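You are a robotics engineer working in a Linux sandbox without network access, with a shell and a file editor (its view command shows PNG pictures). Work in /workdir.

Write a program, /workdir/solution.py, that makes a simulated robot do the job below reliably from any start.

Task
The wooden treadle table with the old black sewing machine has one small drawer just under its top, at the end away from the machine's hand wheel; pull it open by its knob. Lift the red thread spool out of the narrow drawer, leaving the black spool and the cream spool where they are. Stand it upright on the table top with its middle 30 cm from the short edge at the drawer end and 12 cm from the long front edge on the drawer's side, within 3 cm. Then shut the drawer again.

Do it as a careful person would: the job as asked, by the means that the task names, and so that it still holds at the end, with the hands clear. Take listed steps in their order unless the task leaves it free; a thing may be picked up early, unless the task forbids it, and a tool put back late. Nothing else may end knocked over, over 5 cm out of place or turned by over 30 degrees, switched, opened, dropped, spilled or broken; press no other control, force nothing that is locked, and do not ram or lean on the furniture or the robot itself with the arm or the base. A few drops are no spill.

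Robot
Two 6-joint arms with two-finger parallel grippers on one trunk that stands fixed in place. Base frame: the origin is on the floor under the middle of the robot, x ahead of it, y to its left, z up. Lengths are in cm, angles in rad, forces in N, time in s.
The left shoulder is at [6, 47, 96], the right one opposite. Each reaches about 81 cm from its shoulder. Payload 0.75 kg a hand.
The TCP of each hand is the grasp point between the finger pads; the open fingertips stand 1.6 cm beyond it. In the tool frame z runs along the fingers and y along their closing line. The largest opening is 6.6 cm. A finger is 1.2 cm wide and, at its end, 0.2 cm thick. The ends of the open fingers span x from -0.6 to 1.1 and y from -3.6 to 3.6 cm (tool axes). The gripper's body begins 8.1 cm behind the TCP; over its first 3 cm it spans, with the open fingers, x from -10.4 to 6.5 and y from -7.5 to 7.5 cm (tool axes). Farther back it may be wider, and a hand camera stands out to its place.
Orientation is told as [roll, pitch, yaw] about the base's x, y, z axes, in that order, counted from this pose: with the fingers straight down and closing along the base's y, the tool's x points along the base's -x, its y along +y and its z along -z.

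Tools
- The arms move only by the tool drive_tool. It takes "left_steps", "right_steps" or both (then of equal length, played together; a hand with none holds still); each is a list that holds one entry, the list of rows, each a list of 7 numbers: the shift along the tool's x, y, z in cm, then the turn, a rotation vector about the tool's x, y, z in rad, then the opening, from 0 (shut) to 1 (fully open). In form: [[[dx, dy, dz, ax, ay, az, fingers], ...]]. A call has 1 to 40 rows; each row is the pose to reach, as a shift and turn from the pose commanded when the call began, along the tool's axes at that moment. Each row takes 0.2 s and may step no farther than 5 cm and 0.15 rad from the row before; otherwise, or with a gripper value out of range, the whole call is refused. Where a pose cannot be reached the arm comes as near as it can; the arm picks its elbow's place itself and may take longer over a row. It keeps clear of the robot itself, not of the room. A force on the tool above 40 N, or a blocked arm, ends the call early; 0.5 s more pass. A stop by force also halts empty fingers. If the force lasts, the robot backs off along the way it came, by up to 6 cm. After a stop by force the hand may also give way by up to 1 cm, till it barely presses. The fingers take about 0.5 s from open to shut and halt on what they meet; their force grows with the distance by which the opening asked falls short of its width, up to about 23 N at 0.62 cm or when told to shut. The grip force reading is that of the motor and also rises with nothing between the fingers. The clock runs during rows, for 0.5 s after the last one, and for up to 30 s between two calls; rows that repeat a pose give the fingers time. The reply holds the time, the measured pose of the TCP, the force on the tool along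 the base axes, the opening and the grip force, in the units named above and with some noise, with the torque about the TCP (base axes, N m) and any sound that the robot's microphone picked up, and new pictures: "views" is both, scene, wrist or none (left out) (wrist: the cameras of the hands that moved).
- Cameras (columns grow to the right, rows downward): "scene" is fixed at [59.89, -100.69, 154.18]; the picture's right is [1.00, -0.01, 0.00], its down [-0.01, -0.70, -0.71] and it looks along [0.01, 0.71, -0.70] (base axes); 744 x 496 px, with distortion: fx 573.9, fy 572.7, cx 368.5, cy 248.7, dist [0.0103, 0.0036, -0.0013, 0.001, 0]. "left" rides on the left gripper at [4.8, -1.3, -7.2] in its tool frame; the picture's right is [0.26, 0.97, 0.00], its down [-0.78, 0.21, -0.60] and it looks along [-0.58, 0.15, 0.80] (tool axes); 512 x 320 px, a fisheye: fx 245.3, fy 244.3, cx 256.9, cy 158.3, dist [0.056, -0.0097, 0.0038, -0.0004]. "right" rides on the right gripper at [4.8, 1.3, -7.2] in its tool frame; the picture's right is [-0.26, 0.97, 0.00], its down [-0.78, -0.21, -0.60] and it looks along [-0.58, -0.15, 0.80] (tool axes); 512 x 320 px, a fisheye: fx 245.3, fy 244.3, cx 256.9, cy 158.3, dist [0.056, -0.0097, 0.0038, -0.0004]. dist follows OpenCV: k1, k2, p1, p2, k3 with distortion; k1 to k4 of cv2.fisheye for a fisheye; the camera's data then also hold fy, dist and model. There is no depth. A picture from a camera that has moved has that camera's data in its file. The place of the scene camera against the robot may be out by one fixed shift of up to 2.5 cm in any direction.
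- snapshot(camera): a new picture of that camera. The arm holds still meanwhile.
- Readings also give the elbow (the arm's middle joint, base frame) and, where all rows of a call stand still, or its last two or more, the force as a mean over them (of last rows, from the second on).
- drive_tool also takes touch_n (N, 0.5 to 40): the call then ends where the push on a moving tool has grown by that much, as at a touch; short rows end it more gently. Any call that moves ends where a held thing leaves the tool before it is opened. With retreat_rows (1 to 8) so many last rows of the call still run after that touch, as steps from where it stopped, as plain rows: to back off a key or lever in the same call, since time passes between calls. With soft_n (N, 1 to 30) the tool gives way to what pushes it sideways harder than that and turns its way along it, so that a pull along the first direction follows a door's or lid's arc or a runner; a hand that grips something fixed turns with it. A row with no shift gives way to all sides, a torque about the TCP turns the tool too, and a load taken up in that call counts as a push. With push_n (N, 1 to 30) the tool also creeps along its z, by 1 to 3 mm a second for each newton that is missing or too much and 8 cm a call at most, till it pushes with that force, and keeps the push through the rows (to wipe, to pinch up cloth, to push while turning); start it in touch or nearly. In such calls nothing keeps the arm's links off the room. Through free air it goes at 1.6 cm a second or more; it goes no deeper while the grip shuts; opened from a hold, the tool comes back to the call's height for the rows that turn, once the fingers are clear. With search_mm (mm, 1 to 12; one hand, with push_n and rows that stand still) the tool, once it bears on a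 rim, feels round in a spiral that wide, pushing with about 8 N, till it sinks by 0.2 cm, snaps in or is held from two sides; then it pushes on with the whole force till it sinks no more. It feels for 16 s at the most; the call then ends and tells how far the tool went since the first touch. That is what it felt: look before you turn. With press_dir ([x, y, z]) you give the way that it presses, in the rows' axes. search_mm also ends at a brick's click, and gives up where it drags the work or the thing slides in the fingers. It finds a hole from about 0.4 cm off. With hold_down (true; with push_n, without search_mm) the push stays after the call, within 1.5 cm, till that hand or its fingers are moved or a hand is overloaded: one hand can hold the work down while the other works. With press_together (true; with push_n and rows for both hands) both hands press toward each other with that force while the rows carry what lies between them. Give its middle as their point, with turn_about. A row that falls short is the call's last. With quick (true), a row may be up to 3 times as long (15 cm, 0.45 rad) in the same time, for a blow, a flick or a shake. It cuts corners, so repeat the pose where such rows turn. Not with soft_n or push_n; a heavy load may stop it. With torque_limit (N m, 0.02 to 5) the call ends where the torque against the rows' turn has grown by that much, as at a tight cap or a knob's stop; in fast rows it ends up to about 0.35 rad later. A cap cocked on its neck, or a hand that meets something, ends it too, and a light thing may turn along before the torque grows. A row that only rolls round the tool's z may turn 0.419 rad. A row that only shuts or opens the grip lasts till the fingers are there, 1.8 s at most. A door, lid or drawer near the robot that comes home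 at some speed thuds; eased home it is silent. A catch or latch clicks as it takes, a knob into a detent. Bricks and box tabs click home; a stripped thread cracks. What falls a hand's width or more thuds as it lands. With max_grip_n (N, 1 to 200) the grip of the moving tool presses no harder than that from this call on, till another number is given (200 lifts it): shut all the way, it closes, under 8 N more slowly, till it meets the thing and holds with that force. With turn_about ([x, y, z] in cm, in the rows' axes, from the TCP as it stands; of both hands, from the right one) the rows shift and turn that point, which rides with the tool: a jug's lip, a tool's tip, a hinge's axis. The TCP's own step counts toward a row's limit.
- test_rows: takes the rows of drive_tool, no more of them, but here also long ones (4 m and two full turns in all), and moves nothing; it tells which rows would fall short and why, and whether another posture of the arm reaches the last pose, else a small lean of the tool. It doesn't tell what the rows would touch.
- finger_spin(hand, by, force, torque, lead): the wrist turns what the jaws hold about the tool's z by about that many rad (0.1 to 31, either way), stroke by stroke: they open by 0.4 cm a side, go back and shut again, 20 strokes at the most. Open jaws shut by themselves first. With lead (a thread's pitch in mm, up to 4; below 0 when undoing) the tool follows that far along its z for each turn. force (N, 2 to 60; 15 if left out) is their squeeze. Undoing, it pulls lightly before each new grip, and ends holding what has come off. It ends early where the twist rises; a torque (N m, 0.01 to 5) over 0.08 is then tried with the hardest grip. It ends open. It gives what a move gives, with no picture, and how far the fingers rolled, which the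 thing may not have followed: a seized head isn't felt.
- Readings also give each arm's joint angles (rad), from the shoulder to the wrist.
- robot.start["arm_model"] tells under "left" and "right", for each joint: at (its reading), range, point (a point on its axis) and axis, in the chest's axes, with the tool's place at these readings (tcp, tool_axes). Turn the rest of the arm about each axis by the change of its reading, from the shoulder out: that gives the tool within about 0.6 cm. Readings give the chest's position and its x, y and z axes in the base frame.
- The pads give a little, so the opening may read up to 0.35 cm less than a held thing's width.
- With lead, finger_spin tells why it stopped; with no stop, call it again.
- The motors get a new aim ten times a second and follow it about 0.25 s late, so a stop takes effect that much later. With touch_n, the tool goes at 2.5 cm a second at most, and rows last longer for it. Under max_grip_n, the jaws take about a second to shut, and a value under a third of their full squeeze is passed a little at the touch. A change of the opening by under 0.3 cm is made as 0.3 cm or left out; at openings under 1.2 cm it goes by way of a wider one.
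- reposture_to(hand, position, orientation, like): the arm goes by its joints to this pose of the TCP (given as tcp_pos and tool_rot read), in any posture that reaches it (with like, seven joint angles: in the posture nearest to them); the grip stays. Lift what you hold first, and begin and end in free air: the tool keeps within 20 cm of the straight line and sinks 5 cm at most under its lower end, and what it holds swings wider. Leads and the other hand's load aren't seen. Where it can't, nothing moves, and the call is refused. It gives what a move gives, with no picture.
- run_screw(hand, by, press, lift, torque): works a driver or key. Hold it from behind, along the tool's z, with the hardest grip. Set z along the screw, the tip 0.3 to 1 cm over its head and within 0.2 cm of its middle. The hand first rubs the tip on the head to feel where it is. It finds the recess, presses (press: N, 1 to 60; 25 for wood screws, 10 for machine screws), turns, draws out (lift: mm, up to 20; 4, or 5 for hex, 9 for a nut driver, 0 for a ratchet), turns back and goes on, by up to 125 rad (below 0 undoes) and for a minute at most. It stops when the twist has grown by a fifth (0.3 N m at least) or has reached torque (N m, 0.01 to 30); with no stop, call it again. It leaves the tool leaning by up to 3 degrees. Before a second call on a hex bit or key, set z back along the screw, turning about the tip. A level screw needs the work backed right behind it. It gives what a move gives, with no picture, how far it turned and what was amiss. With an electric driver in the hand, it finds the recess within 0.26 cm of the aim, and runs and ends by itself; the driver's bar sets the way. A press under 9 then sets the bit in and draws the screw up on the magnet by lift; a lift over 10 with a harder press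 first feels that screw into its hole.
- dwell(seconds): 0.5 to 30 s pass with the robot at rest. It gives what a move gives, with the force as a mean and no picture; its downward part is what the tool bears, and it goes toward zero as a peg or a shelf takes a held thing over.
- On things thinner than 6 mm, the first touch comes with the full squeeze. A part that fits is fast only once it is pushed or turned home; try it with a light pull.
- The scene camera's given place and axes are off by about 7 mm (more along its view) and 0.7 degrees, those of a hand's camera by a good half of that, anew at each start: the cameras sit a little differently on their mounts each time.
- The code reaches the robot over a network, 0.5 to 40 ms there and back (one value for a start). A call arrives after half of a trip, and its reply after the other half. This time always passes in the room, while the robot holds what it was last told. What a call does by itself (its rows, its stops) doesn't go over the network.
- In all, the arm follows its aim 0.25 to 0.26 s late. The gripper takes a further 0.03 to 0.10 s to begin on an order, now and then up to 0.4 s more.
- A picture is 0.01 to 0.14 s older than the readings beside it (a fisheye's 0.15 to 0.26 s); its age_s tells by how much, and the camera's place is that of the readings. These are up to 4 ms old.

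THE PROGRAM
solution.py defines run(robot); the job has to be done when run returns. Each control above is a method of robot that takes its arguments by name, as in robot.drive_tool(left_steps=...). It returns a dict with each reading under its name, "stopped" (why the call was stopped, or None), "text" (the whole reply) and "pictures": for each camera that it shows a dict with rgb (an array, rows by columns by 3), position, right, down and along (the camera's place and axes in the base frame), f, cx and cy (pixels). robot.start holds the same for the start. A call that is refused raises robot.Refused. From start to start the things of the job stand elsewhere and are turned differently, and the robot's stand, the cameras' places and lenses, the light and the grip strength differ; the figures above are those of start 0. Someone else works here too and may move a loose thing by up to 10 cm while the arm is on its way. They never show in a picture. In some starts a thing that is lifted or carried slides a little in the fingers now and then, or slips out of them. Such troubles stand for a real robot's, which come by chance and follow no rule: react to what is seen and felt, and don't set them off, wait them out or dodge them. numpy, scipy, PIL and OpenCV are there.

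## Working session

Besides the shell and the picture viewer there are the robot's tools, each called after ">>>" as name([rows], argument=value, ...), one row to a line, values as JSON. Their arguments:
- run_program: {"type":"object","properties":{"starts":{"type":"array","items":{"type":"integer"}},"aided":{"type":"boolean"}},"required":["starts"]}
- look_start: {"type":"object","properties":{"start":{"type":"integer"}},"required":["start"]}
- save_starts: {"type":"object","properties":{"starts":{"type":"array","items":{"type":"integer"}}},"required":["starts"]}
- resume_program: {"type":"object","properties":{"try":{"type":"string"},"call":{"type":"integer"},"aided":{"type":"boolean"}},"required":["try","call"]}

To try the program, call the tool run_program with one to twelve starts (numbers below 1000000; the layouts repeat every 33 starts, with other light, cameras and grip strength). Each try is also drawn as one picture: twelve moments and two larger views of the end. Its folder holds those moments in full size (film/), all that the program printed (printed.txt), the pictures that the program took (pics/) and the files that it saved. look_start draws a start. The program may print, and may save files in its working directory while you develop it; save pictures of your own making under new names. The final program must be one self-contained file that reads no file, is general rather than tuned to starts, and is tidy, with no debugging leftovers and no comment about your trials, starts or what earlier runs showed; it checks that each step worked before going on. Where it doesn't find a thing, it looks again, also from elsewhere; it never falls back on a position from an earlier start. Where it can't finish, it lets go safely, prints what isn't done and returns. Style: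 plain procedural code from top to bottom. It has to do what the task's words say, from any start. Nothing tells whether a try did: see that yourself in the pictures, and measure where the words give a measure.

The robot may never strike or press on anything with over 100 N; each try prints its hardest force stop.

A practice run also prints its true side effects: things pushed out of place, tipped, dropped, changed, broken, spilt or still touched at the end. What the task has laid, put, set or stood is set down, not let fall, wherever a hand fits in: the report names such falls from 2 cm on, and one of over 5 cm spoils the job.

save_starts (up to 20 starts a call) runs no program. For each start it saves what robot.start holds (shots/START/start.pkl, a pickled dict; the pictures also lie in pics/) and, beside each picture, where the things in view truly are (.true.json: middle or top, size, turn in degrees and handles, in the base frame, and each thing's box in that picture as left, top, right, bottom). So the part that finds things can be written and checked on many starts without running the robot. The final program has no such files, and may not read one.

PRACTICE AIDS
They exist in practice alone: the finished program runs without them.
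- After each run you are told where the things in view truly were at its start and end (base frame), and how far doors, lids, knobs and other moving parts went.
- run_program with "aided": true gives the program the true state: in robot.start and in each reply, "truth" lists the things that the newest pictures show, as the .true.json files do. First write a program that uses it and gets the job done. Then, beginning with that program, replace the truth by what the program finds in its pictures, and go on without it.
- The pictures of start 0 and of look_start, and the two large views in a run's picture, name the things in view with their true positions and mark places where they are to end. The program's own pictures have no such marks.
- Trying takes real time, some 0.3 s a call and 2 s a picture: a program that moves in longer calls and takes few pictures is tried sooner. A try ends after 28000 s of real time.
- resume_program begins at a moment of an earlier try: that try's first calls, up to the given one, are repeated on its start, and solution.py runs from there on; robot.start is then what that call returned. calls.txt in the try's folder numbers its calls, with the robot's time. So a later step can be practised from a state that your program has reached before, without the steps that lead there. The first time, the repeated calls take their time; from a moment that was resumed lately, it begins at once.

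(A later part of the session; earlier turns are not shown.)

View /workdir/runs/077_start808/film.png

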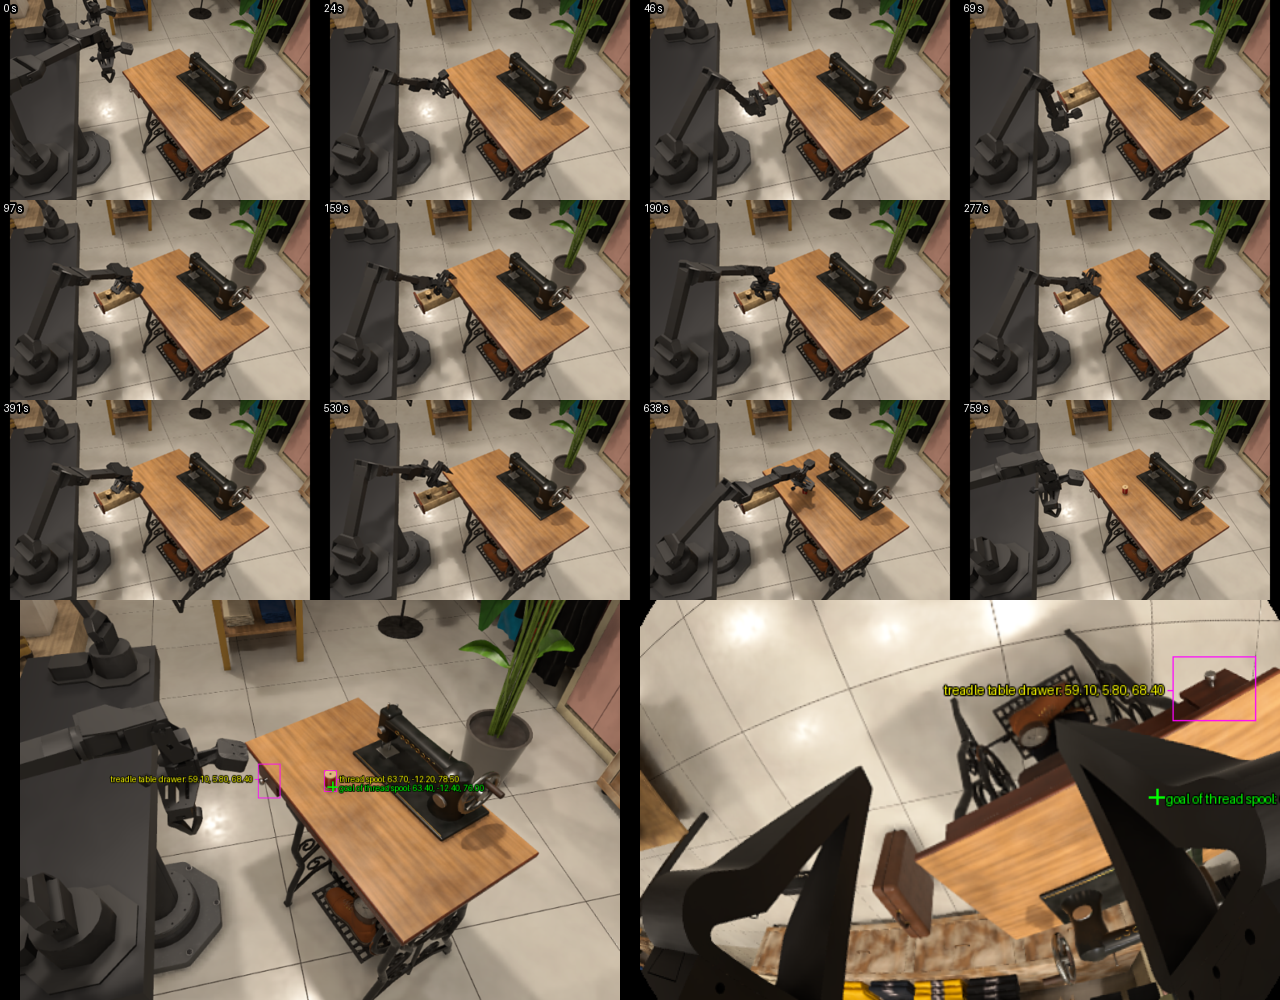

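>>> run_program(starts=[812,813,814,815,816,817,818,819,820,821,822,823])

```text
start 812: the program ran to its end; ended at 236 s after 108 calls; force stops 0; side effects: none; picture: runs/078_start812/film.png
truly, at the start (base frame, cm): treadle table drawer middle [67.2, -51.8, 68.4], slid to 0.0 (shut 0.0, open 22.5); treadle table top top [62.9, -79.2, 76.0], turned -115.0 degrees
truly, at the end (base frame, cm): treadle table drawer middle [67.1, -51.8, 68.4], slid to 0.11 (shut 0.0, open 22.5); thread spool middle [57.1, -67.9, 78.5], turned 47.0 degrees; treadle table top top [62.9, -79.2, 76.0], turned -115.0 degrees
truly, parts that move: treadle table drawer slides from 0 (shut) to 225 (open) mm: 0 at the start, 0 to 225 on the way, 1.1 at the end; old sewing machine hand wheel turns from 0 (shut) to 360 (open) degrees: -0 at the start, -0 to -0 on the way, -0 at the end
The red spool stands at its place and the drawer is shut.

start 813: the program ran to its end; ended at 454 s after 195 calls; force stops 0; side effects: none; picture: runs/078_start813/film.png
truly, at the start (base frame, cm): treadle table drawer middle [67.2, 4.7, 68.4], slid to 0.0 (shut 0.0, open 22.5); treadle table top top [62.9, -22.6, 76.0], turned -115.0 degrees; old sewing machine hand wheel middle [64.0, -47.6, 89.2], turned to -0.0 degrees (shut 0.0, open 360.0)
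truly, at the end (base frame, cm): treadle table drawer middle [67.2, 4.7, 68.4], slid to -0.0 (shut 0.0, open 22.5); thread spool middle [57.1, -11.0, 78.5], turned -70.0 degrees; treadle table top top [62.9, -22.6, 76.0], turned -115.0 degrees; old sewing machine hand wheel middle [64.0, -47.6, 89.2], turned to -0.0 degrees (shut 0.0, open 360.0)
truly, parts that move: treadle table drawer slides from 0 (shut) to 225 (open) mm: 0 at the start, 0 to 225 on the way, -0 at the end; old sewing machine hand wheel turns from 0 (shut) to 360 (open) degrees: -0 at the start, -0 to -0 on the way, -0 at the end
Not done as asked: one of the other spools no longer stands where it stood.
The red spool stands at its place and the drawer is shut.

start 814: the program ran to its end; ended at 377 s after 107 calls; force stops 0; side effects: old spool was dragged, not carried; picture: runs/078_start814/film.png
truly, at the start (base frame, cm): treadle table drawer middle [59.1, 5.8, 68.4], slid to 0.0 (shut 0.0, open 22.5); treadle table top top [75.5, -16.5, 76.0], turned -70.0 degrees
truly, at the end (base frame, cm): treadle table drawer middle [38.0, -1.9, 68.4], slid to 22.5 (shut 0.0, open 22.5); treadle table top top [75.5, -16.5, 76.0], turned -70.0 degrees
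truly, parts that move: treadle table drawer slides from 0 (shut) to 225 (open) mm: 0 at the start, 0 to 225 on the way, 225 at the end
Stopped because there is no room to take the red spool. Not done: stand the red spool at its place; shut the drawer.

start 815: the program ran to its end; ended at 662 s after 261 calls; force stops 0; side effects: none; picture: runs/078_start815/film.png
truly, at the start (base frame, cm): treadle table drawer middle [60.1, -2.3, 68.4], slid to 0.0 (shut 0.0, open 22.5); treadle table top top [55.9, -29.7, 76.0], turned -115.0 degrees
truly, at the end (base frame, cm): treadle table drawer middle [60.1, -2.3, 68.4], slid to -0.0 (shut 0.0, open 22.5); thread spool middle [50.7, -17.8, 78.5], turned 164.0 degrees; treadle table top top [55.9, -29.7, 76.0], turned -115.0 degrees; old sewing machine hand wheel middle [56.9, -54.6, 89.2], turned to -0.0 degrees (shut 0.0, open 360.0)
truly, parts that move: treadle table drawer slides from 0 (shut) to 225 (open) mm: 0 at the start, 0 to 225 on the way, -0 at the end; old sewing machine hand wheel turns from 0 (shut) to 360 (open) degrees: -0 at the start, -0 to -0 on the way, -0 at the end
The red spool stands at its place and the drawer is shut.

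start 816: the program ran to its end; ended at 335 s after 156 calls; force stops 0; side effects: none; picture: runs/078_start816/film.png
truly, at the start (base frame, cm): treadle table drawer middle [67.2, 4.7, 68.4], slid to 0.0 (shut 0.0, open 22.5); treadle table top top [62.9, -22.6, 76.0], turned -115.0 degrees
truly, at the end (base frame, cm): treadle table drawer middle [67.2, 4.7, 68.4], slid to -0.0 (shut 0.0, open 22.5); thread spool middle [57.7, -10.6, 78.5], turned 143.0 degrees; treadle table top top [62.9, -22.6, 76.0], turned -115.0 degrees; old sewing machine hand wheel middle [64.0, -47.6, 89.2], turned to -0.0 degrees (shut 0.0, open 360.0)
truly, parts that move: treadle table drawer slides from 0 (shut) to 225 (open) mm: 0 at the start, 0 to 225 on the way, -0 at the end; old sewing machine hand wheel turns from 0 (shut) to 360 (open) degrees: -0 at the start, -0 to -0 on the way, -0 at the end
The red spool stands at its place and the drawer is shut.

start 817: the program ran to its end; ended at 319 s after 143 calls; force stops 0; side effects: none; picture: runs/078_start817/film.png
truly, at the start (base frame, cm): treadle table drawer middle [60.1, -2.3, 68.4], slid to 0.0 (shut 0.0, open 22.5); treadle table top top [55.9, -29.7, 76.0], turned -115.0 degrees; old sewing machine hand wheel middle [56.9, -54.6, 89.2], turned to -0.0 degrees (shut 0.0, open 360.0)
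truly, at the end (base frame, cm): treadle table drawer middle [60.1, -2.3, 68.4], slid to -0.0 (shut 0.0, open 22.5); thread spool middle [50.9, -18.7, 78.5], turned 8.0 degrees; treadle table top top [55.9, -29.7, 76.0], turned -115.0 degrees; old sewing machine hand wheel middle [56.9, -54.6, 89.2], turned to -0.0 degrees (shut 0.0, open 360.0)
truly, parts that move: treadle table drawer slides from 0 (shut) to 225 (open) mm: 0 at the start, 0 to 222.3 on the way, -0 at the end; old sewing machine hand wheel turns from 0 (shut) to 360 (open) degrees: -0 at the start, -0 to -0 on the way, -0 at the end
The red spool stands at its place and the drawer is shut.

start 818: the program ran to its end; ended at 393 s after 182 calls; force stops 0; side effects: none; picture: runs/078_start818/film.png
truly, at the start (base frame, cm): treadle table drawer middle [60.1, -2.3, 68.4], slid to 0.0 (shut 0.0, open 22.5); treadle table top top [55.9, -29.7, 76.0], turned -115.0 degrees; old sewing machine hand wheel middle [56.9, -54.6, 89.2], turned to -0.0 degrees (shut 0.0, open 360.0)
truly, at the end (base frame, cm): treadle table drawer middle [60.1, -2.3, 68.4], slid to -0.0 (shut 0.0, open 22.5); thread spool middle [50.3, -18.3, 78.5], turned 93.0 degrees; treadle table top top [55.9, -29.7, 76.0], turned -115.0 degrees; old sewing machine hand wheel middle [56.9, -54.6, 89.2], turned to -0.0 degrees (shut 0.0, open 360.0)
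truly, parts that move: treadle table drawer slides from 0 (shut) to 225 (open) mm: 0 at the start, 0 to 225 on the way, -0 at the end; old sewing machine hand wheel turns from 0 (shut) to 360 (open) degrees: -0 at the start, -0 to -0 on the way, -0 at the end
The red spool stands at its place and the drawer is shut.

start 819: the program ran to its end; ended at 281 s after 127 calls; force stops 0; side effects: none; picture: runs/078_start819/film.png
truly, at the start (base frame, cm): treadle table drawer middle [59.1, 5.8, 68.4], slid to 0.0 (shut 0.0, open 22.5); treadle table top top [75.5, -16.5, 76.0], turned -70.0 degrees
truly, at the end (base frame, cm): treadle table drawer middle [59.1, 5.8, 68.4], slid to 0.0 (shut 0.0, open 22.5); thread spool middle [63.5, -12.4, 78.5], turned 164.0 degrees; treadle table top top [75.5, -16.5, 76.0], turned -70.0 degrees
truly, parts that move: treadle table drawer slides from 0 (shut) to 225 (open) mm: 0 at the start, 0 to 225 on the way, 0 at the end; old sewing machine hand wheel turns from 0 (shut) to 360 (open) degrees: -0 at the start, -0 to -0 on the way, -0 at the end
The red spool stands at its place and the drawer is shut.

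start 820: the program ran to its end; ended at 407 s after 180 calls; force stops 0; side effects: none; picture: runs/078_start820/film.png
truly, at the start (base frame, cm): treadle table drawer middle [59.1, 5.8, 68.4], slid to 0.0 (shut 0.0, open 22.5); treadle table top top [75.5, -16.5, 76.0], turned -70.0 degrees
truly, at the end (base frame, cm): treadle table drawer middle [59.1, 5.8, 68.4], slid to 0.0 (shut 0.0, open 22.5); thread spool middle [63.2, -12.7, 78.5], turned -19.0 degrees; treadle table top top [75.5, -16.5, 76.0], turned -70.0 degrees
truly, parts that move: treadle table drawer slides from 0 (shut) to 225 (open) mm: 0 at the start, 0 to 225 on the way, 0 at the end; old sewing machine hand wheel turns from 0 (shut) to 360 (open) degrees: -0 at the start, -0 to -0 on the way, -0 at the end
The red spool stands at its place and the drawer is shut.

start 821: the program ran to its end; ended at 402 s after 185 calls; force stops 0; side effects: none; picture: runs/078_start821/film.png
truly, at the start (base frame, cm): treadle table drawer middle [67.2, 4.8, 68.4], slid to 0.0 (shut 0.0, open 22.5); treadle table top top [62.9, -22.6, 76.0], turned -115.0 degrees
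truly, at the end (base frame, cm): treadle table drawer middle [67.2, 4.8, 68.4], slid to -0.0 (shut 0.0, open 22.5); thread spool middle [57.7, -10.9, 78.5], turned -134.0 degrees; treadle table top top [62.9, -22.6, 76.0], turned -115.0 degrees; old sewing machine hand wheel middle [64.0, -47.5, 89.2], turned to -0.0 degrees (shut 0.0, open 360.0)
truly, parts that move: treadle table drawer slides from 0 (shut) to 225 (open) mm: 0 at the start, 0 to 225 on the way, -0 at the end; old sewing machine hand wheel turns from 0 (shut) to 360 (open) degrees: -0 at the start, -0 to -0 on the way, -0 at the end
Not done as asked: one of the other spools no longer stands where it stood.
The red spool stands at its place and the drawer is shut.

start 822: the program ran to its end; ended at 578 s after 243 calls; force stops 1, the hardest at 40 N; side effects: none; picture: runs/078_start822/film.png
truly, at the start (base frame, cm): treadle table drawer middle [60.1, -2.3, 68.4], slid to 0.0 (shut 0.0, open 22.5); treadle table top top [55.9, -29.7, 76.0], turned -115.0 degrees; old sewing machine hand wheel middle [56.9, -54.6, 89.2], turned to -0.0 degrees (shut 0.0, open 360.0)
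truly, at the end (base frame, cm): treadle table drawer middle [60.1, -2.3, 68.4], slid to -0.0 (shut 0.0, open 22.5); thread spool middle [50.7, -18.0, 78.5], turned 114.0 degrees; treadle table top top [55.9, -29.7, 76.0], turned -115.0 degrees; old sewing machine hand wheel middle [56.9, -54.6, 89.2], turned to -0.0 degrees (shut 0.0, open 360.0)
truly, parts that move: treadle table drawer slides from 0 (shut) to 225 (open) mm: 0 at the start, 0 to 225 on the way, -0 at the end; old sewing machine hand wheel turns from 0 (shut) to 360 (open) degrees: -0 at the start, -0 to -0 on the way, -0 at the end
The red spool stands at its place and the drawer is shut.

start 823: the program ran to its end; ended at 344 s after 166 calls; force stops 0; side effects: none; picture: runs/078_start823/film.png
truly, at the start (base frame, cm): treadle table drawer middle [59.1, 10.8, 68.4], slid to 0.0 (shut 0.0, open 22.5); treadle table top top [75.5, -11.5, 76.0], turned -70.0 degrees
truly, at the end (base frame, cm): treadle table drawer middle [59.1, 10.8, 68.4], slid to -0.0 (shut 0.0, open 22.5); thread spool middle [63.8, -7.2, 78.5], turned 130.0 degrees; treadle table top top [75.5, -11.5, 76.0], turned -70.0 degrees
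truly, parts that move: treadle table drawer slides from 0 (shut) to 225 (open) mm: 0 at the start, 0 to 225 on the way, -0 at the end; old sewing machine hand wheel turns from 0 (shut) to 360 (open) degrees: -0 at the start, -0 to -0 on the way, -0 at the end
The red spool stands at its place and the drawer is shut.
```

```bash
cd /workdir && grep -n "def others_in_place" -A32 solution.py; ls runs/078_start813 runs/078_start813/pics | head -150; cat mp.py
```

```text
1151:def others_in_place(robot, world):
1152-    """Look whether the other spools still stand about where they were first seen."""
1153-    survey_drawer(robot, world, world['arms'][world['working']], 1)
1154-    return all(any(np.linalg.norm(place - first) < 2.5 for place in world['places'])
1155-               for first in world.get('first places', []))
1156-
1157-
1158-def right_way_up(spool, before):
1159-    """The spool with its axis toward the end that belongs on top; one that fell has that end farther off."""
1160-    if upright(spool[1]) or before is None:
1161-        return spool
1162-    toward_top = spool[0] - before[0] if upright(before[1]) else before[1]
1163-    return spool[0], spool[1] * np.copysign(1, spool[1] @ toward_top)
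1164-
1165-
1166-def on_top(spool):
1167-    return spool is not None and spool[0][2] > 0
1168-
1169-
1170-def unchanged(world, view):
1171-    """Whether the view has the spools where they were. It refines the red one's place."""
1172-    red, others = world['red'], world['others']
1173-    points = spool_points(red, levels=(-1.5, 0, 1.5, 2.5))
1174-    showing = clear_in(view, pixels(view, view['eye'], points)) & ~hidden(world, view['eye'][0], points, others)
1175-    if showing.mean() > 0.5:
1176-        red, score, _ = refine_spool(world, [view], red, others, 0.7)
1177-        if score < 6:
1178-            return False
1179-        across = np.cross(red[1], np.cross(red[0] - world['red'][0], red[1]))
1180-        red = world['red'][0] + ramp(score, 10, 25) * across, red[1]
1181-    world['red'] = red
1182-    stranger = best_spool(world, [view], drawer_grid(world, STANDING_LEVEL, 0.3), UP, [red, *others], 3.5)
1183-    return on_top(red) or stranger[1] < 16
runs/078_start813:
calls.txt
film
film.png
pics
printed.txt
solution.py

runs/078_start813/pics:
000_left.json
000_left.png
000_right.json
000_right.png
000_scene.json
000_scene.png
006_left.json
006_left.png
009_left.json
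009_left.png
012_left.json
012_left.png
014_left.json
014_left.png
035_left.json
035_left.png
038_left.json
038_left.png
040_left.json
040_left.png
043_left.json
043_left.png
046_left.json
046_left.png
049_left.json
049_left.png
056_left.json
056_left.png
069_left.json
069_left.png
073_left.json
073_left.png
084_left.json
084_left.png
086_left.json
086_left.png
090_right.json
090_right.png
093_right.json
093_right.png
095_right.json
095_right.png
097_right.json
097_right.png
099_right.json
099_right.png
106_right.json
106_right.png
115_right.json
115_right.png
118_right.json
118_right.png
124_right.json
124_right.png
135_right.json
135_right.png
138_right.json
138_right.png
143_right.json
143_right.png
160_right.json
160_right.png
162_right.json
162_right.png
173_right.json
173_right.png
175_right.json
175_right.png
179_left.json
179_left.png
181_left.json
181_left.png
183_left.json
183_left.png
198_left.json
198_left.png
202_left.json
202_left.png
218_left.json
218_left.png
221_left.json
221_left.png
223_left.json
223_left.png
import sys,glob,cv2,numpy as np
run,lo,hi=sys.argv[1],int(sys.argv[2]),int(sys.argv[3]); cols=int(sys.argv[4]) if len(sys.argv)>4 else 4
fs=[f for f in sorted(glob.glob(f'runs/{run}/pics/*.png')) if lo<=int(f.split('/')[-1].split('_')[0])<=hi and 'scene' not in f]
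W=1600//cols; ims=[]
for f in fs[:24]:
    im=cv2.imread(f); im=cv2.resize((255*(im/255.)**.7).astype('u1'),(W,W*5//8),interpolation=cv2.INTER_AREA); cv2.putText(im,f.split('/')[-1][:-4],(4,16),0,.55,(0,255,0),2); ims.append(im)
while len(ims)%cols: ims.append(ims[0]*0)
cv2.imwrite('z.png',np.vstack([np.hstack(ims[i:i+cols]) for i in range(0,len(ims),cols)])); print(len(fs))
```

```bash
cd /workdir && cat src/f_spool.py
```

```text
# ---------------------------------------------------------------- looking for the red spool

def gather_views(robot, world, arm, vantages):
    return [view for view in (look_from(robot, world, arm, *vantage) for vantage in vantages) if view]


def survey_drawer(robot, world, arm, aside):
    """Look into the drawer from several sides and note the spools in it. Returns the red one, or None."""
    def stretch(first, last):
        return [(u, DRAWER_V + v, w) for u in np.linspace(first, last, 5) for v in (-3, 0, 3) for w in (-8.5, -4.3)]

    front, top_edge = DRAWER_FRONT + 1 - world['pulled'], [(0, -5, 0), (0, -18, 0)]
    views = gather_views(robot, world, arm, [((-9, DRAWER_V - 3 * aside, 13), stretch(front, -3) + top_edge),
                                             ((-18, DRAWER_V + 3 * aside, 12), stretch(front + 2, 1) + top_edge),
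                                             ((-13 - aside, DRAWER_V + 2, 3.5), stretch(-7, 7)),
                                             ((-12 + aside, DRAWER_V - 2.5, 3.0), stretch(-5, 7))])
    if not views:
        return None
    found = sorted(find_standing(world, views), key=lambda fit: fit[2])
    world['others'] = [fit[0] for fit in sorted(found, key=lambda fit: -fit[1]) if not is_red(fit)][:2]
    world['places'] = [fit[0][0] for fit in found if fit[1] > 5 and not is_red(fit)]
    world.setdefault('first places', [fit[0][0] for fit in found if fit[1] > 25 and not is_red(fit)])
    fits = found[-1:] + [find_red_on(world, views, drawer_grid(world, DRAWER_FLOOR, 0.5), world['others'])]
    red = max(fits, key=lambda fit: likelihood(fit) * is_red(fit))
    note('red in drawer', *[np.r_[s[0], s[1], a, b] for s, a, b in fits])  # DEV
    return red[0] if is_red(red) else None


def survey_top(robot, world, arm, aside):
    """Look over the table's top from two sides. Returns the red spool, or None."""
    sights = [(0, 0, 0), (0, -15, 0), (0, -30, 0), (12, 0, 0), (6, -18, 2), (12, -12, 2), (12, -24, 2),
              (*GOAL, 2), (14, -36, 2)]
    views = gather_views(robot, world, arm, [((-7, -18 - 4 * aside, 17), sights), ((-7 + 3 * aside, -9, 19), sights)])
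    if not views:
        return None
    red = find_red_on(world, views, level_grid((1.5, -50), (22, -1.5), 0.0, 0.5), [])
    note('red on top', np.r_[red[0][0], red[0][1], red[1:]])  # DEV
    return red[0] if is_red(red) else None


def find_red(robot, world, side):
    """Find the red spool, first where it was last, then elsewhere and from other sides."""
    surveys = [survey_top, survey_drawer] if on_top(world['red']) else [survey_drawer, survey_top]
    for aside in (side, -side):
        for survey in surveys:
            red = survey(robot, world, world['arms'][world['working']], aside)
            if red:
                world['red'] = right_way_up(red, world['red'])
                return
    raise Unfinished('the red spool was not found')


def others_in_place(robot, world):
    """Look whether the other spools still stand about where they were first seen."""
    survey_drawer(robot, world, world['arms'][world['working']], 1)
    return all(any(np.linalg.norm(place - first) < 2.5 for place in world['places'])
               for first in world.get('first places', []))


def right_way_up(spool, before):
    """The spool with its axis toward the end that belongs on top; one that fell has that end farther off."""
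    if upright(spool[1]) or before is None:
        return spool
    toward_top = spool[0] - before[0] if upright(before[1]) else before[1]
    return spool[0], spool[1] * np.copysign(1, spool[1] @ toward_top)


def on_top(spool):
    return spool is not None and spool[0][2] > 0


def unchanged(world, view):
    """Whether the view has the spools where they were. It refines the red one's place."""
    red, others = world['red'], world['others']
    points = spool_points(red, levels=(-1.5, 0, 1.5, 2.5))
    showing = clear_in(view, pixels(view, view['eye'], points)) & ~hidden(world, view['eye'][0], points, others)
    if showing.mean() > 0.5:
        red, score, _ = refine_spool(world, [view], red, others, 0.7)
        note('red again', np.r_[red[0], red[0][:2] - world['red'][0][:2], score, showing.mean()])  # DEV
        if score < 6:
            return False
        across = np.cross(red[1], np.cross(red[0] - world['red'][0], red[1]))
        red = world['red'][0] + ramp(score, 10, 25) * across, red[1]
    world['red'] = red
    stranger = best_spool(world, [view], drawer_grid(world, STANDING_LEVEL, 0.3), UP, [red, *others], 3.5)
    if stranger[1] > 7: note('red stranger', stranger[0][0], stranger[1])  # DEV
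    return on_top(red) or stranger[1] < 16


# ---------------------------------------------------------------- taking and carrying the spool

CARRY_HEIGHT = 3.6
HEADINGS = np.arange(-174.0, 175, 12)
SPOTS = np.array([[u, v] for u in (5.0, 8.0, GOAL[0]) for v in np.linspace(-10, GOAL[1], 6)])


def search(merit, bounds, rounds=24):
    """The best row of figures within these bounds, found by breeding random ones, and its merit."""
    rng, (low, high) = np.random.default_rng(0), np.array(bounds, float).T
    rows = rng.uniform(low, high, (300, len(low)))
    merits = merit(rows)
    for i in range(rounds):
        best = np.argsort(-merits)[:max(12, 30 - i)]
        a, b, c, d = rng.choice(best, (4, 60))
        parents = np.where((merits[a] > merits[b])[:, None], rows[a], rows[b])
        change = rng.uniform(0.3, 1, (60, 1)) * (rows[c] - rows[d])
        change += rng.normal(size=parents.shape) * (high - low) * 0.07 * 0.9**i
        fresh = np.clip(parents + change, low, high)
        rows, merits = np.vstack([rows[best], fresh]), np.r_[merits[best], merit(fresh)]
    return rows[np.argmax(merits)], merits.max()


def ease_at(world, arm, pitch):
    """How easily the arm holds a spool at each of the spots and headings, with its fingers leaning by pitch."""
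    points = np.repeat(np.c_[SPOTS, np.full(len(SPOTS), CARRY_HEIGHT + 1)], len(HEADINGS), axis=0)
    poses = placing(FINGERTIP, attitude(np.tile(HEADINGS, len(SPOTS)), pitch), points)
    return arm_ease(world, arm, poses).reshape(len(SPOTS), -1)


def ease_onward(world):
    """How easily the arm that best reaches the goal, which is the last spot, takes a spool from each of the spots."""
    return max((ease_at(world, arm, 45).max(1) for arm in world['arms'].values()), key=lambda ease: ease[-1])


def ease_to_stand_up(world, axes):
    """How easily an arm stands up a spool that lies at each of the spots along each of these axes."""
    eases = np.max([ease_at(world, arm, 45) for arm in world['arms'].values()], axis=0)
    return [np.interp(heading_of(-axes), HEADINGS, ease, period=360) for ease in eases]


def backed_off(poses, way):
    return poses[0] + way * unit(UP - poses[1][..., 2]), poses[1]


def pinch_poses(spool, rows):
    """Poses that pinch the spool, and the shifts by which the hand gets clear of the top's edge from there."""
    heading, pitch, roll, along, _, inset, aside, back, rise = rows.T
    grip = np.c_[0.3 - 0.08 * inset, aside, 1.6 - inset]
    poses = placing(grip, attitude(heading, pitch, roll), spool[0] + along[:, None] * spool[1])
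    return poses, rise[:, None] * UP - back[:, None] * level_way(heading)


def pinch_room(world, arm, spool, rows):
    """The least room that the hand and the spool have on the way in and out, and the arm's ease."""
    poses, out = pinch_poses(spool, rows)
    hand = spread_out(poses, hand_points(arm['name'], rows[:, 4]))
    slim, whole = spool_points(spool, SPOOL_RADIUS - 1.0, (-1.5, 0, 2.0)), spool_points(spool)
    stand = backed_off(shifted(poses, out), 4.5)
    gaps = [spools_gap(hand + shift[:, None], [spool]) for shift in (0 * out, 0.5 * out, out, stand[0] - poses[0])]
    for shift in (0 * out, 0.5 * (stand[0] - poses[0] + out), stand[0] - poses[0]):
        gaps += [room_gap(world, hand + shift[:, None]), 0.8 * spools_gap(hand + shift[:, None], world['others'])]
    for share, lift in ((0.3, 0), (0.65, 0), (1, 0), (1, 1.2), (1, 2.8), (1, 5)):
        shift = (share * out + lift * UP)[:, None]
        gaps += [room_gap(world, hand + shift), 0.8 * spools_gap(hand + shift, world['others']),
                 room_gap(world, slim + shift), 1.5 * spools_gap(whole + shift, world['others'])]
    lifted = lifted_out(spool, poses, out)
    return np.min(gaps, axis=0), np.min([arm_ease(world, arm, each) for each in (poses, stand, lifted)], axis=0)


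def lifted_out(spool, poses, out):
    return poses[0] + out * [1, 1, 0] + (CARRY_HEIGHT - spool[0][2]) * UP, poses[1]


def by_its_ends(axis):
    """Whether the fingers close on the ends of a spool that has this axis in the tool's frame."""
    return abs(axis[..., 1]) > 0.7


def seen_from(pose, spool):
    """The spool's middle and axis in the frame of a tool whose fingers have closed on it."""
    axis = spool[1] @ pose[1]
    return (spool[0] - pose[0]) @ pose[1] * [1, 0, 1], unit(axis * ([0, 1, 0] if by_its_ends(axis) else [1, 0, 1]))


def resting_pitches(axis):
    """The fingers' lean at which a held spool with this axis stands, and that at which it lies."""
    standing = np.where(by_its_ends(axis), 90, np.degrees(np.arctan2(-axis[..., 0], -axis[..., 2])))
    return standing, standing % 180 - 90


def pinch_choices(spool):
    """Ranges of heading, pitch, roll, place along the spool and opening, one set for each way to take it."""
    if upright(spool[1]):
        return [[headings, leans, (0, 0), (-1.2, 1.6), (3.7, 5.6)]
                for headings in ((-150, -30), (-45, 45), (30, 150)) for leans in ((-45, 0), (0, 60))]
    ways = heading_of(spool[1]) + np.array([[-10, 10], [170, 190]])
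    return ([[headings, leans, (-25, 25), (-2.1, 2.1), (3.7, 5.6)]
             for headings in ways for leans in ((-50, -28), (-28, 15), (15, 40), (40, 50))]
            + [[headings + 90, (-45, 50), (0, 0), (0, 0), (6.0, FULL_OPENING)] for headings in ways])


def plan_pinch(world, arm):
    """The best pinch of the red spool for this arm: its merit, its room and its row of figures.

    A lying spool that can't be stood up from a pinch is taken so that it can be laid down more handily.
    """
    spool, pitches = world['red'], np.arange(-45, 61, 7.5)
    reach = np.array([ease_at(world, arm, pitch).max(1) for pitch in pitches])
    to_goal, to_spot = reach[:, -1], np.minimum(reach, ease_onward(world)).max(1)

    def merit(rows):
        _, _, roll, along, _, inset, _, back, _ = rows.T
        poses, (room, ease) = pinch_poses(spool, rows)[0], pinch_room(world, arm, spool, rows)
        stands = ((spread_out(poses, BODY[arm['name']]) - spool[0]) @ spool[1]).min(1) > 1 - SPOOL_HEIGHT / 2
        lean = np.where(stands, *resting_pitches(spool[1] @ poses[1]))
        ease = np.minimum(ease, np.interp(lean, pitches, to_spot) - 0.3)
        firm = 0.15 * np.minimum(inset, 1.0) - 0.09 * np.maximum(abs(along), 0.3) - 0.01 * back
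        firm += 0.1 * ramp(lean, -5, 25) - 0.002 * abs(roll)
        direct = (0.2 + on_top(spool)) * ramp(np.interp(lean, pitches, to_goal), 0.3, 1.5)
        direct = np.where(stands, direct, -float(on_top(spool) or upright(spool[1])))
        return np.interp(room, (-5, 0, 0.4, 1), (-10, 0, 0.4, 0.7)) + np.minimum(ease - 1, 0) + firm + direct

    rest, best = [(0.4, 1.8), (-0.3, 0.3), (0, 7), (1, 6)], (-np.inf, -1.0, None)
    for row, value in sorted((search(merit, choice + rest) for choice in pinch_choices(spool)), key=lambda plan: -plan[1]):
        if value < max(best[0], -1.5):
            break
        (positions, axes), out = pinch_poses(spool, row[None])
        pose, (room, ease) = (positions[0], axes[0]), pinch_room(world, arm, spool, row[None])
        onward = plan_stand(world, arm, lifted_out(spool, pose, out[0]), seen_from(pose, spool))[2]
        note('pinch plan', arm['name'], value, room[0], ease[0], onward, row)  # DEV
        value += min(onward - 0.7, 0)
        if value > best[0]:
            best = value, min(room[0], ease[0], onward), row
    return best


def holding(arm):
    """Whether the fingers are shut on something as wide as the spool."""
    return arm['held'] and abs(arm['width'] + 0.3 - (SPOOL_HEIGHT if by_its_ends(arm['held'][1]) else 2 * SPOOL_RADIUS)) < 0.7


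def pinch(robot, world, arm, row):
    """Take the red spool and lift it. Returns whether the hand has it."""
    def way_in(gone):
        """The pose this far from the grip: first clear of the top's edge, then backed off."""
        (positions, axes), out = pinch_poses(world['red'], row[None])
        return backed_off((positions[0] + min(gone, corner) * unit(out[0]), axes[0]), max(gone - corner, 0))

    opening, corner, tips = row[4], np.hypot(*row[-2:]), hand_points(arm['name'], 2.5)
    near = next(gone for gone in np.arange(0.6, 12, 0.3) if spools_gap(carry(way_in(gone), tips), [world['red']]) > 0.8)
    arm['opening'] = FULL_OPENING
    if not unchanged(world, approach(robot, world, arm, way_in(corner + 4.5))):
        return False
    set_fingers(robot, arm, opening)
    go(robot, world, arm, [way_in(max(near, corner)), way_in(near)], 1.0)
    settle(robot, world, arm, way_in(near))
    if unchanged(world, look(robot, world, arm)):
        if feel_toward(robot, world, arm, [way_in(corner)] * int(near > corner + 0.3) + [way_in(0)], 0.6):
            settle(robot, world, arm, way_in(0), tries=2, learn=0.3)
        if np.linalg.norm(way_in(0)[0] - tool_pose(world, arm)[0]) < 0.7:
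            dev_truth(robot, world, arm, 'at grip')  # DEV
            set_fingers(robot, arm, 0.0)
            arm['held'] = seen_from(tool_pose(world, arm), world['red'])
    note('pinched', arm['width'])  # DEV
    if holding(arm):
        go(robot, world, arm, [way_in(corner)], 0.8)
    if not holding(arm):
        arm['held'] = None
        set_fingers(robot, arm, opening)
        go(robot, world, arm, [way_in(corner), way_in(corner + 4.5)], 0.8)
        return False
    go(robot, world, arm, [raised(way_in(corner), way_in(0)[0][2] + CARRY_HEIGHT - world['red'][0][2])], 0.8)
    return True


def spool_in_hand(robot, world, arm):
    """Look how the spool sits in the fingers: it may have slid or swung about their closing line."""
    view = new_view(robot.snapshot(camera=arm['name'])['pictures'][arm['name']])
    cover_fingers(view, arm['mount'], arm['width'])
    pose, held = tool_pose(world, arm), arm['held']
    view['eye'] = chain(pose, arm['mount'])
    near_end = SPOOL_HEIGHT / 2 * np.sign((arm['mount'][0] - held[0]) @ held[1])

    def placed(rows):
        axes = turn(rows[:, 3:] * [0, 1, 0]) @ held[1]
        return held[0] + rows[:, :3] + near_end * (held[1] - axes), axes

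    def merit(rows):
        middles, axes = placed(rows)
        signs = [spool_signs(world, view, carry(pose, middles), axes @ pose[1].T, [], reach) for reach in (3, 8)]
        along, across = abs(rows[:, :3] @ held[1]), np.linalg.norm(np.cross(rows[:, :3], held[1]), axis=1)
        return np.sum(signs, axis=(0, 1)) / 2 - 2 * along - 7 * across - 15 * abs(rows[:, 3])

    row, score = max((search(merit, np.outer([-size, -0.3, -size, -0.4 * size], [1, -1])) for size in (0.5, 2.0)),
                     key=lambda fit: fit[1])
    note('in hand', held[0], held[1], row, score, merit(np.zeros((1, 4))))  # DEV
    keep(kind='held', hand=arm['name'], mount=arm['mount'], width=arm['width'], pose=pose, held=held, new=tuple(part[0] for part in placed(row[None])))  # DEV
    return tuple(part[0] for part in placed(row[None])) if score > 10 else held


def carrying_poses(pose, held, spot, axes, count):
    """Poses that take the held spool low over the drawer and the top to the spot, where the tool has these axes."""
    middle = carry(pose, held[0])
    corners = np.array([middle, [max(middle[0], 3), middle[1], CARRY_HEIGHT], [*spot, CARRY_HEIGHT]])
    gone = np.r_[0, np.cumsum(np.linalg.norm(np.diff(corners, axis=0), axis=1) + 1e-3)]
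    shares = np.linspace(0, 1, count + 1)[1:]
    points = np.stack([np.interp(shares * gone[-1], gone, part) for part in corners.T], -1)
    turns = shares[:, None] * turn_of(axes @ pose[1].T)[..., None, :]
    return placing(held[0], turn(turns.reshape(-1, 3)) @ pose[1], np.broadcast_to(points, turns.shape).reshape(-1, 3))


def plan_stand(world, arm, pose, held):
    """The spot and the tool's axes for setting the held spool down, and the ease of the way there.

    If it can't be stood at the goal, it is stood, or else laid, where it can be taken again.
    """
    best, points = (-np.inf, GOAL, pose[1], -1.0), hand_points(arm['name'], 4.5)[::3]
    for pitch, stands in zip(resting_pitches(held[1]), (True, False)):
        if abs(pitch) > 70:
            continue
        choices = attitude(HEADINGS, pitch)
        swing = np.linalg.norm(turn_of(choices @ pose[1].T), axis=1)
        for spot, onward in zip(SPOTS, ease_onward(world) if stands else ease_to_stand_up(world, choices @ held[1])):
            poses = carrying_poses(pose, held, spot, choices, 8)
            ease = np.minimum(arm_ease(world, arm, poses), room_gap(world, spread_out(poses, points)) / 1.5)
            resting = placing(held[0], choices, [*spot, half_height(choices[0] @ held[1])])
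            ease = np.minimum(ease.reshape(len(choices), 8).min(1), room_gap(world, spread_out(resting, points)) / 0.7)
            miss = np.linalg.norm(spot - GOAL)
            merit = 3 * np.minimum(ease - 0.6, 0) + 0.2 * np.minimum(ease, 2) - 0.1 * swing + np.minimum(onward - 1.5, 0)
            merit += (miss == 0 if stands else -2) - 0.02 * miss
            if merit.max() > best[0]:
                best = merit.max(), spot, choices[np.argmax(merit)], ease[np.argmax(merit)]
    return best[1:]


def stand_spool(robot, world, arm):
    """Carry the held spool over the top, more slowly once the arm was stopped, set it down there and let go."""
    pace = 1.0
    for _ in range(8):
        if not holding(arm):
            break
        held = arm['held'] = spool_in_hand(robot, world, arm)
        pose = tool_pose(world, arm)
        spot, axes, ease = plan_stand(world, arm, pose, held)
        note('stand plan', spot, axes[:, 2], 'ease', ease, 'axis', axes @ held[1])  # DEV
        way = np.linalg.norm(carry(pose, held[0]) - [*spot, CARRY_HEIGHT])
        if ease < 0 or (way < 1.0 and np.linalg.norm(axes[2] - pose[1][2]) < 0.14):
            break
        count = 2 + int((way / 1.2 + np.linalg.norm(turn_of(axes @ pose[1].T)) / 0.1) / pace)
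        if follow(robot, arm, readings_for(world, arm, carrying_poses(pose, held, spot, axes, count))):
            pace = 0.4
        middle, axis = carry(tool_pose(world, arm), held[0]), axes @ held[1]
        if middle[0] > 0:
            world['red'] = middle * [1, 1, 0] + half_height(axis) * UP, axis
        note('carried', middle, arm['width'], pace)  # DEV
        dev_truth(robot, world, arm, 'carried')  # DEV
    set_down(robot, world, arm)


def set_down(robot, world, arm):
    """Lower the held spool, if it is still there, till it rests on what is under it; then let go and back off."""
    pose, width = tool_pose(world, arm), arm['width']
    if holding(arm):
        middle, axis = chain(pose, arm['held'])
        support = 0.0 if middle[0] > 0 else DRAWER_FLOOR
        resting = shifted(pose, (support + half_height(axis) - middle[2]) * UP)
        for _ in range(5):
            if tool_pose(world, arm)[0][2] > resting[0][2] + 0.6:
                go(robot, world, arm, [shifted(resting, 0.4 * UP)], 0.4)
        feel_toward(robot, world, arm, [shifted(resting, -0.45 * UP)], 0.3)
        dev_truth(robot, world, arm, 'set')  # DEV
    arm['held'] = None
    for wider in (0.8, 2.2):
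        set_fingers(robot, arm, min(width + wider, FULL_OPENING))
    go(robot, world, arm, [backed_off(tool_pose(world, arm), 5.3)], 1.0)
```

```bash
cd /workdir && cat src/d_spools.py
```

```text
# ---------------------------------------------------------------- finding the spools

def arc(radius, level, count, spread=np.pi):
    """Points on a spool, each with its outward side, in the axes: toward the camera, across, along the spool."""
    angles = (np.arange(count) + 0.5) * 2 * spread / count - spread
    outward = np.c_[np.cos(angles), np.sin(angles), np.zeros(count)]
    return np.c_[radius * outward + level * UP, outward]


SPOOL_RIMS = np.vstack([arc(SPOOL_RADIUS, 2.5, 20), arc(SPOOL_RADIUS, 2.1, 6, 1.0),
                        arc(THREAD_RADIUS, -2.1, 6, 1.0), arc(SPOOL_RADIUS, -2.5, 6, 1.2)])
SPOOL_HOLE = np.vstack([arc(0.12, 2.5, 3), arc(0.55, 2.5, 6)])
SPOOL_THREAD = np.vstack([arc(THREAD_RADIUS, level, 3, 1.1) for level in (-1.85, -1.4, -0.5, 0.5, 1.2, 1.6)])
SPOOL_WOOD = np.vstack([arc(SPOOL_RADIUS, 2.3, 3, 1.1), arc(SPOOL_RADIUS, -2.3, 3, 1.1), arc(1.0, 2.5, 3)])


def spool_signs(world, view, middles, axes, known, reach):
    """For each of these places: how well the view shows a spool's outline there, and how much red thread."""
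    eye = view['eye']
    offset = eye[0] - middles
    axes = axes * np.sign((offset * axes).sum(1, keepdims=True))
    across = unit(np.cross(axes, offset))
    frames = np.stack([np.cross(across, axes), across, axes], 1)
    aside, above = (frames[:, 0] * offset).sum(1)[:, None], (axes * offset).sum(1)[:, None]
    lean = np.minimum(THREAD_RADIUS / aside, 0.95) * np.ones(12)
    outward = np.stack([lean, np.sqrt(1 - lean**2) * np.repeat([-1, 1], 6), 0 * lean], -1)
    sides = np.concatenate([THREAD_RADIUS * outward + np.tile(np.linspace(-1.8, 1.8, 6), 2)[:, None] * UP, outward], -1)

    def shown(local):
        points = middles[:, None] + local[..., :3] @ frames
        uv = pixels(view, eye, points)
        share = (2.5 - local[..., 2]) / np.maximum(above - local[..., 2], 1e-3)
        shaded = np.hypot(local[..., 0] + share * (aside - local[..., 0]), local[..., 1] * (1 - share)) < SPOOL_RADIUS + 0.1
        shaded = np.where(local[..., 2] < 2, shaded, above < 3)
        return points, uv, clear_in(view, uv) & ~hidden(world, eye[0], points, known, 0.15) & ~shaded

    outline = 0.0
    for local, tangents in ((SPOOL_RIMS, np.cross(UP, SPOOL_RIMS[:, 3:]) @ frames), (sides, axes[:, None])):
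        points, uv, seen = shown(local)
        tangent = reach * unit(pixels(view, eye, points + 0.05 * tangents) - uv)
        normal = tangent[..., ::-1] * [1, -1]
        crosswise, lengthwise = [np.linalg.norm(sample(view['tones'], uv + step) - sample(view['tones'], uv - step), axis=-1)
                                 for step in (normal, tangent)]
        outline += (seen * ((crosswise - lengthwise) / (crosswise + lengthwise + 8) - 0.15)).sum(1)
    _, uv, seen = shown(SPOOL_HOLE)
    light = sample(view['tones'], uv)[..., 0]
    dark = np.sort(light[:, 3:], 1)[:, 1] / light[:, :3].mean(1)
    outline += seen.all(1) * (8 * ramp(dark, 1.0, 1.5) - 1)
    thread = 0.0
    for local, weight in ((SPOOL_THREAD, 1), (SPOOL_WOOD, -1)):
        _, uv, seen = shown(local)
        thread += weight * (seen * (ramp(sample(view['red'], uv), 0.03, 0.22) - 0.15)).sum(1)
    return outline, thread


def best_spool(world, views, middles, axes, known, reach, red=True):
    """The likeliest of these places for the red spool or for another one, its score, and its share of red thread."""
    axes = np.broadcast_to(axes, middles.shape)
    outline, thread = np.sum([spool_signs(world, view, middles, axes, known, reach) for view in views], axis=0)
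    score = outline + (0.7 * thread if red else -0.7 * np.maximum(thread, 0))
    for middle, _ in known:
        score[np.linalg.norm(middles - middle, axis=1) < 2.8] = -99
    best = np.argmax(score)
    return (middles[best], axes[best]), score[best], thread[best]


def level_grid(low, high, level, step):
    ticks = [np.arange(a, b + 1e-6, step) for a, b in zip(low, high)]
    return np.stack(np.meshgrid(*ticks, [level]), -1).reshape(-1, 3)


def drawer_grid(world, level, step):
    room = WALL_INNER - SPOOL_RADIUS + 0.2
    return level_grid((DRAWER_FRONT + 1.3 - world['pulled'], DRAWER_V - room),
                      (DRAWER_BACK - 1.3 - world['pulled'], DRAWER_V + room), level, step)


def refine_spool(world, views, spool, known, span=0.3, red=True):
    for span, step, reach in ((span, 0.1, 3.0), (0.12, 0.03, 1.5)):
        middles = level_grid(spool[0][:2] - span, spool[0][:2] + span, spool[0][2], step)
        axes = [spool[1]] if upright(spool[1]) else turn(np.linspace(-step, step, 5)[:, None] * UP) @ spool[1]
        fit = max((best_spool(world, views, middles, axis, known, reach, red) for axis in axes), key=lambda fit: fit[1])
        spool = fit[0]
    return fit


def find_standing(world, views):
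    """The spools that stand in the drawer, each with its score and how red it is."""
    found, grid = [], drawer_grid(world, STANDING_LEVEL, 0.25)
    for _ in range(3):
        known, red = [spool for spool, _, _ in found], not any(map(is_red, found))
        spool, score, _ = best_spool(world, views, grid, UP, known, 3.5, red)
        if score > 6:
            found.append(refine_spool(world, views, spool, known, red=red))
    note('standing', *[np.r_[s[0][:2], a, b] for s, a, b in found])  # DEV
    return found


def find_red_on(world, views, grid, known):
    """The red spool, standing or lying where the views are reddest over this grid on a surface."""
    points, redness = grid[None] + SPOOL_RADIUS * UP, 0.0
    for view in views:
        uv = pixels(view, view['eye'], points)
        patches = cv2.blur(ramp(view['red'], 0.18, 0.33), (13, 13))
        redness += sample(patches, uv) * clear_in(view, uv) * ~hidden(world, view['eye'][0], points, known)
    place, fits = grid[np.argmax(redness)], []
    for axis in (UP, *level_way(np.arange(0.0, 180, 12))):
        middles = level_grid(place[:2] - 3.3, place[:2] + 3.3, place[2] + half_height(axis), 0.3)
        fits.append(best_spool(world, views, middles, axis, known, 3.5))
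    return refine_spool(world, views, max(fits, key=likelihood)[0], known)


def likelihood(fit):
    """A half hidden spool is taken to stand unless it looks much more like a lying one."""
    return fit[1] + 6 * upright(fit[0][1])


def is_red(fit):
    return fit[1] + fit[2] > 20 and fit[2] > 4
```

```bash
cd /workdir && python3 mp.py 078_start813 36 200 5 && cp z.png z813.png && ls runs/078_start821/pics/*.png | xargs -n1 basename | tr '\n' ' '; python3 mp.py 078_start821 36 200 5 && cp z.png z821.png
```

```text
30
000_left.png 000_right.png 000_scene.png 006_left.png 009_left.png 012_left.png 029_left.png 032_left.png 050_left.png 053_left.png 055_left.png 058_left.png 060_left.png 064_left.png 068_left.png 082_left.png 085_left.png 095_left.png 097_left.png 101_right.png 104_right.png 106_right.png 108_right.png 110_right.png 117_right.png 126_right.png 129_right.png 135_right.png 149_right.png 151_right.png 161_right.png 164_right.png 167_left.png 170_left.png 172_left.png 186_left.png 190_left.png 208_left.png 210_left.png 212_left.png 29
```

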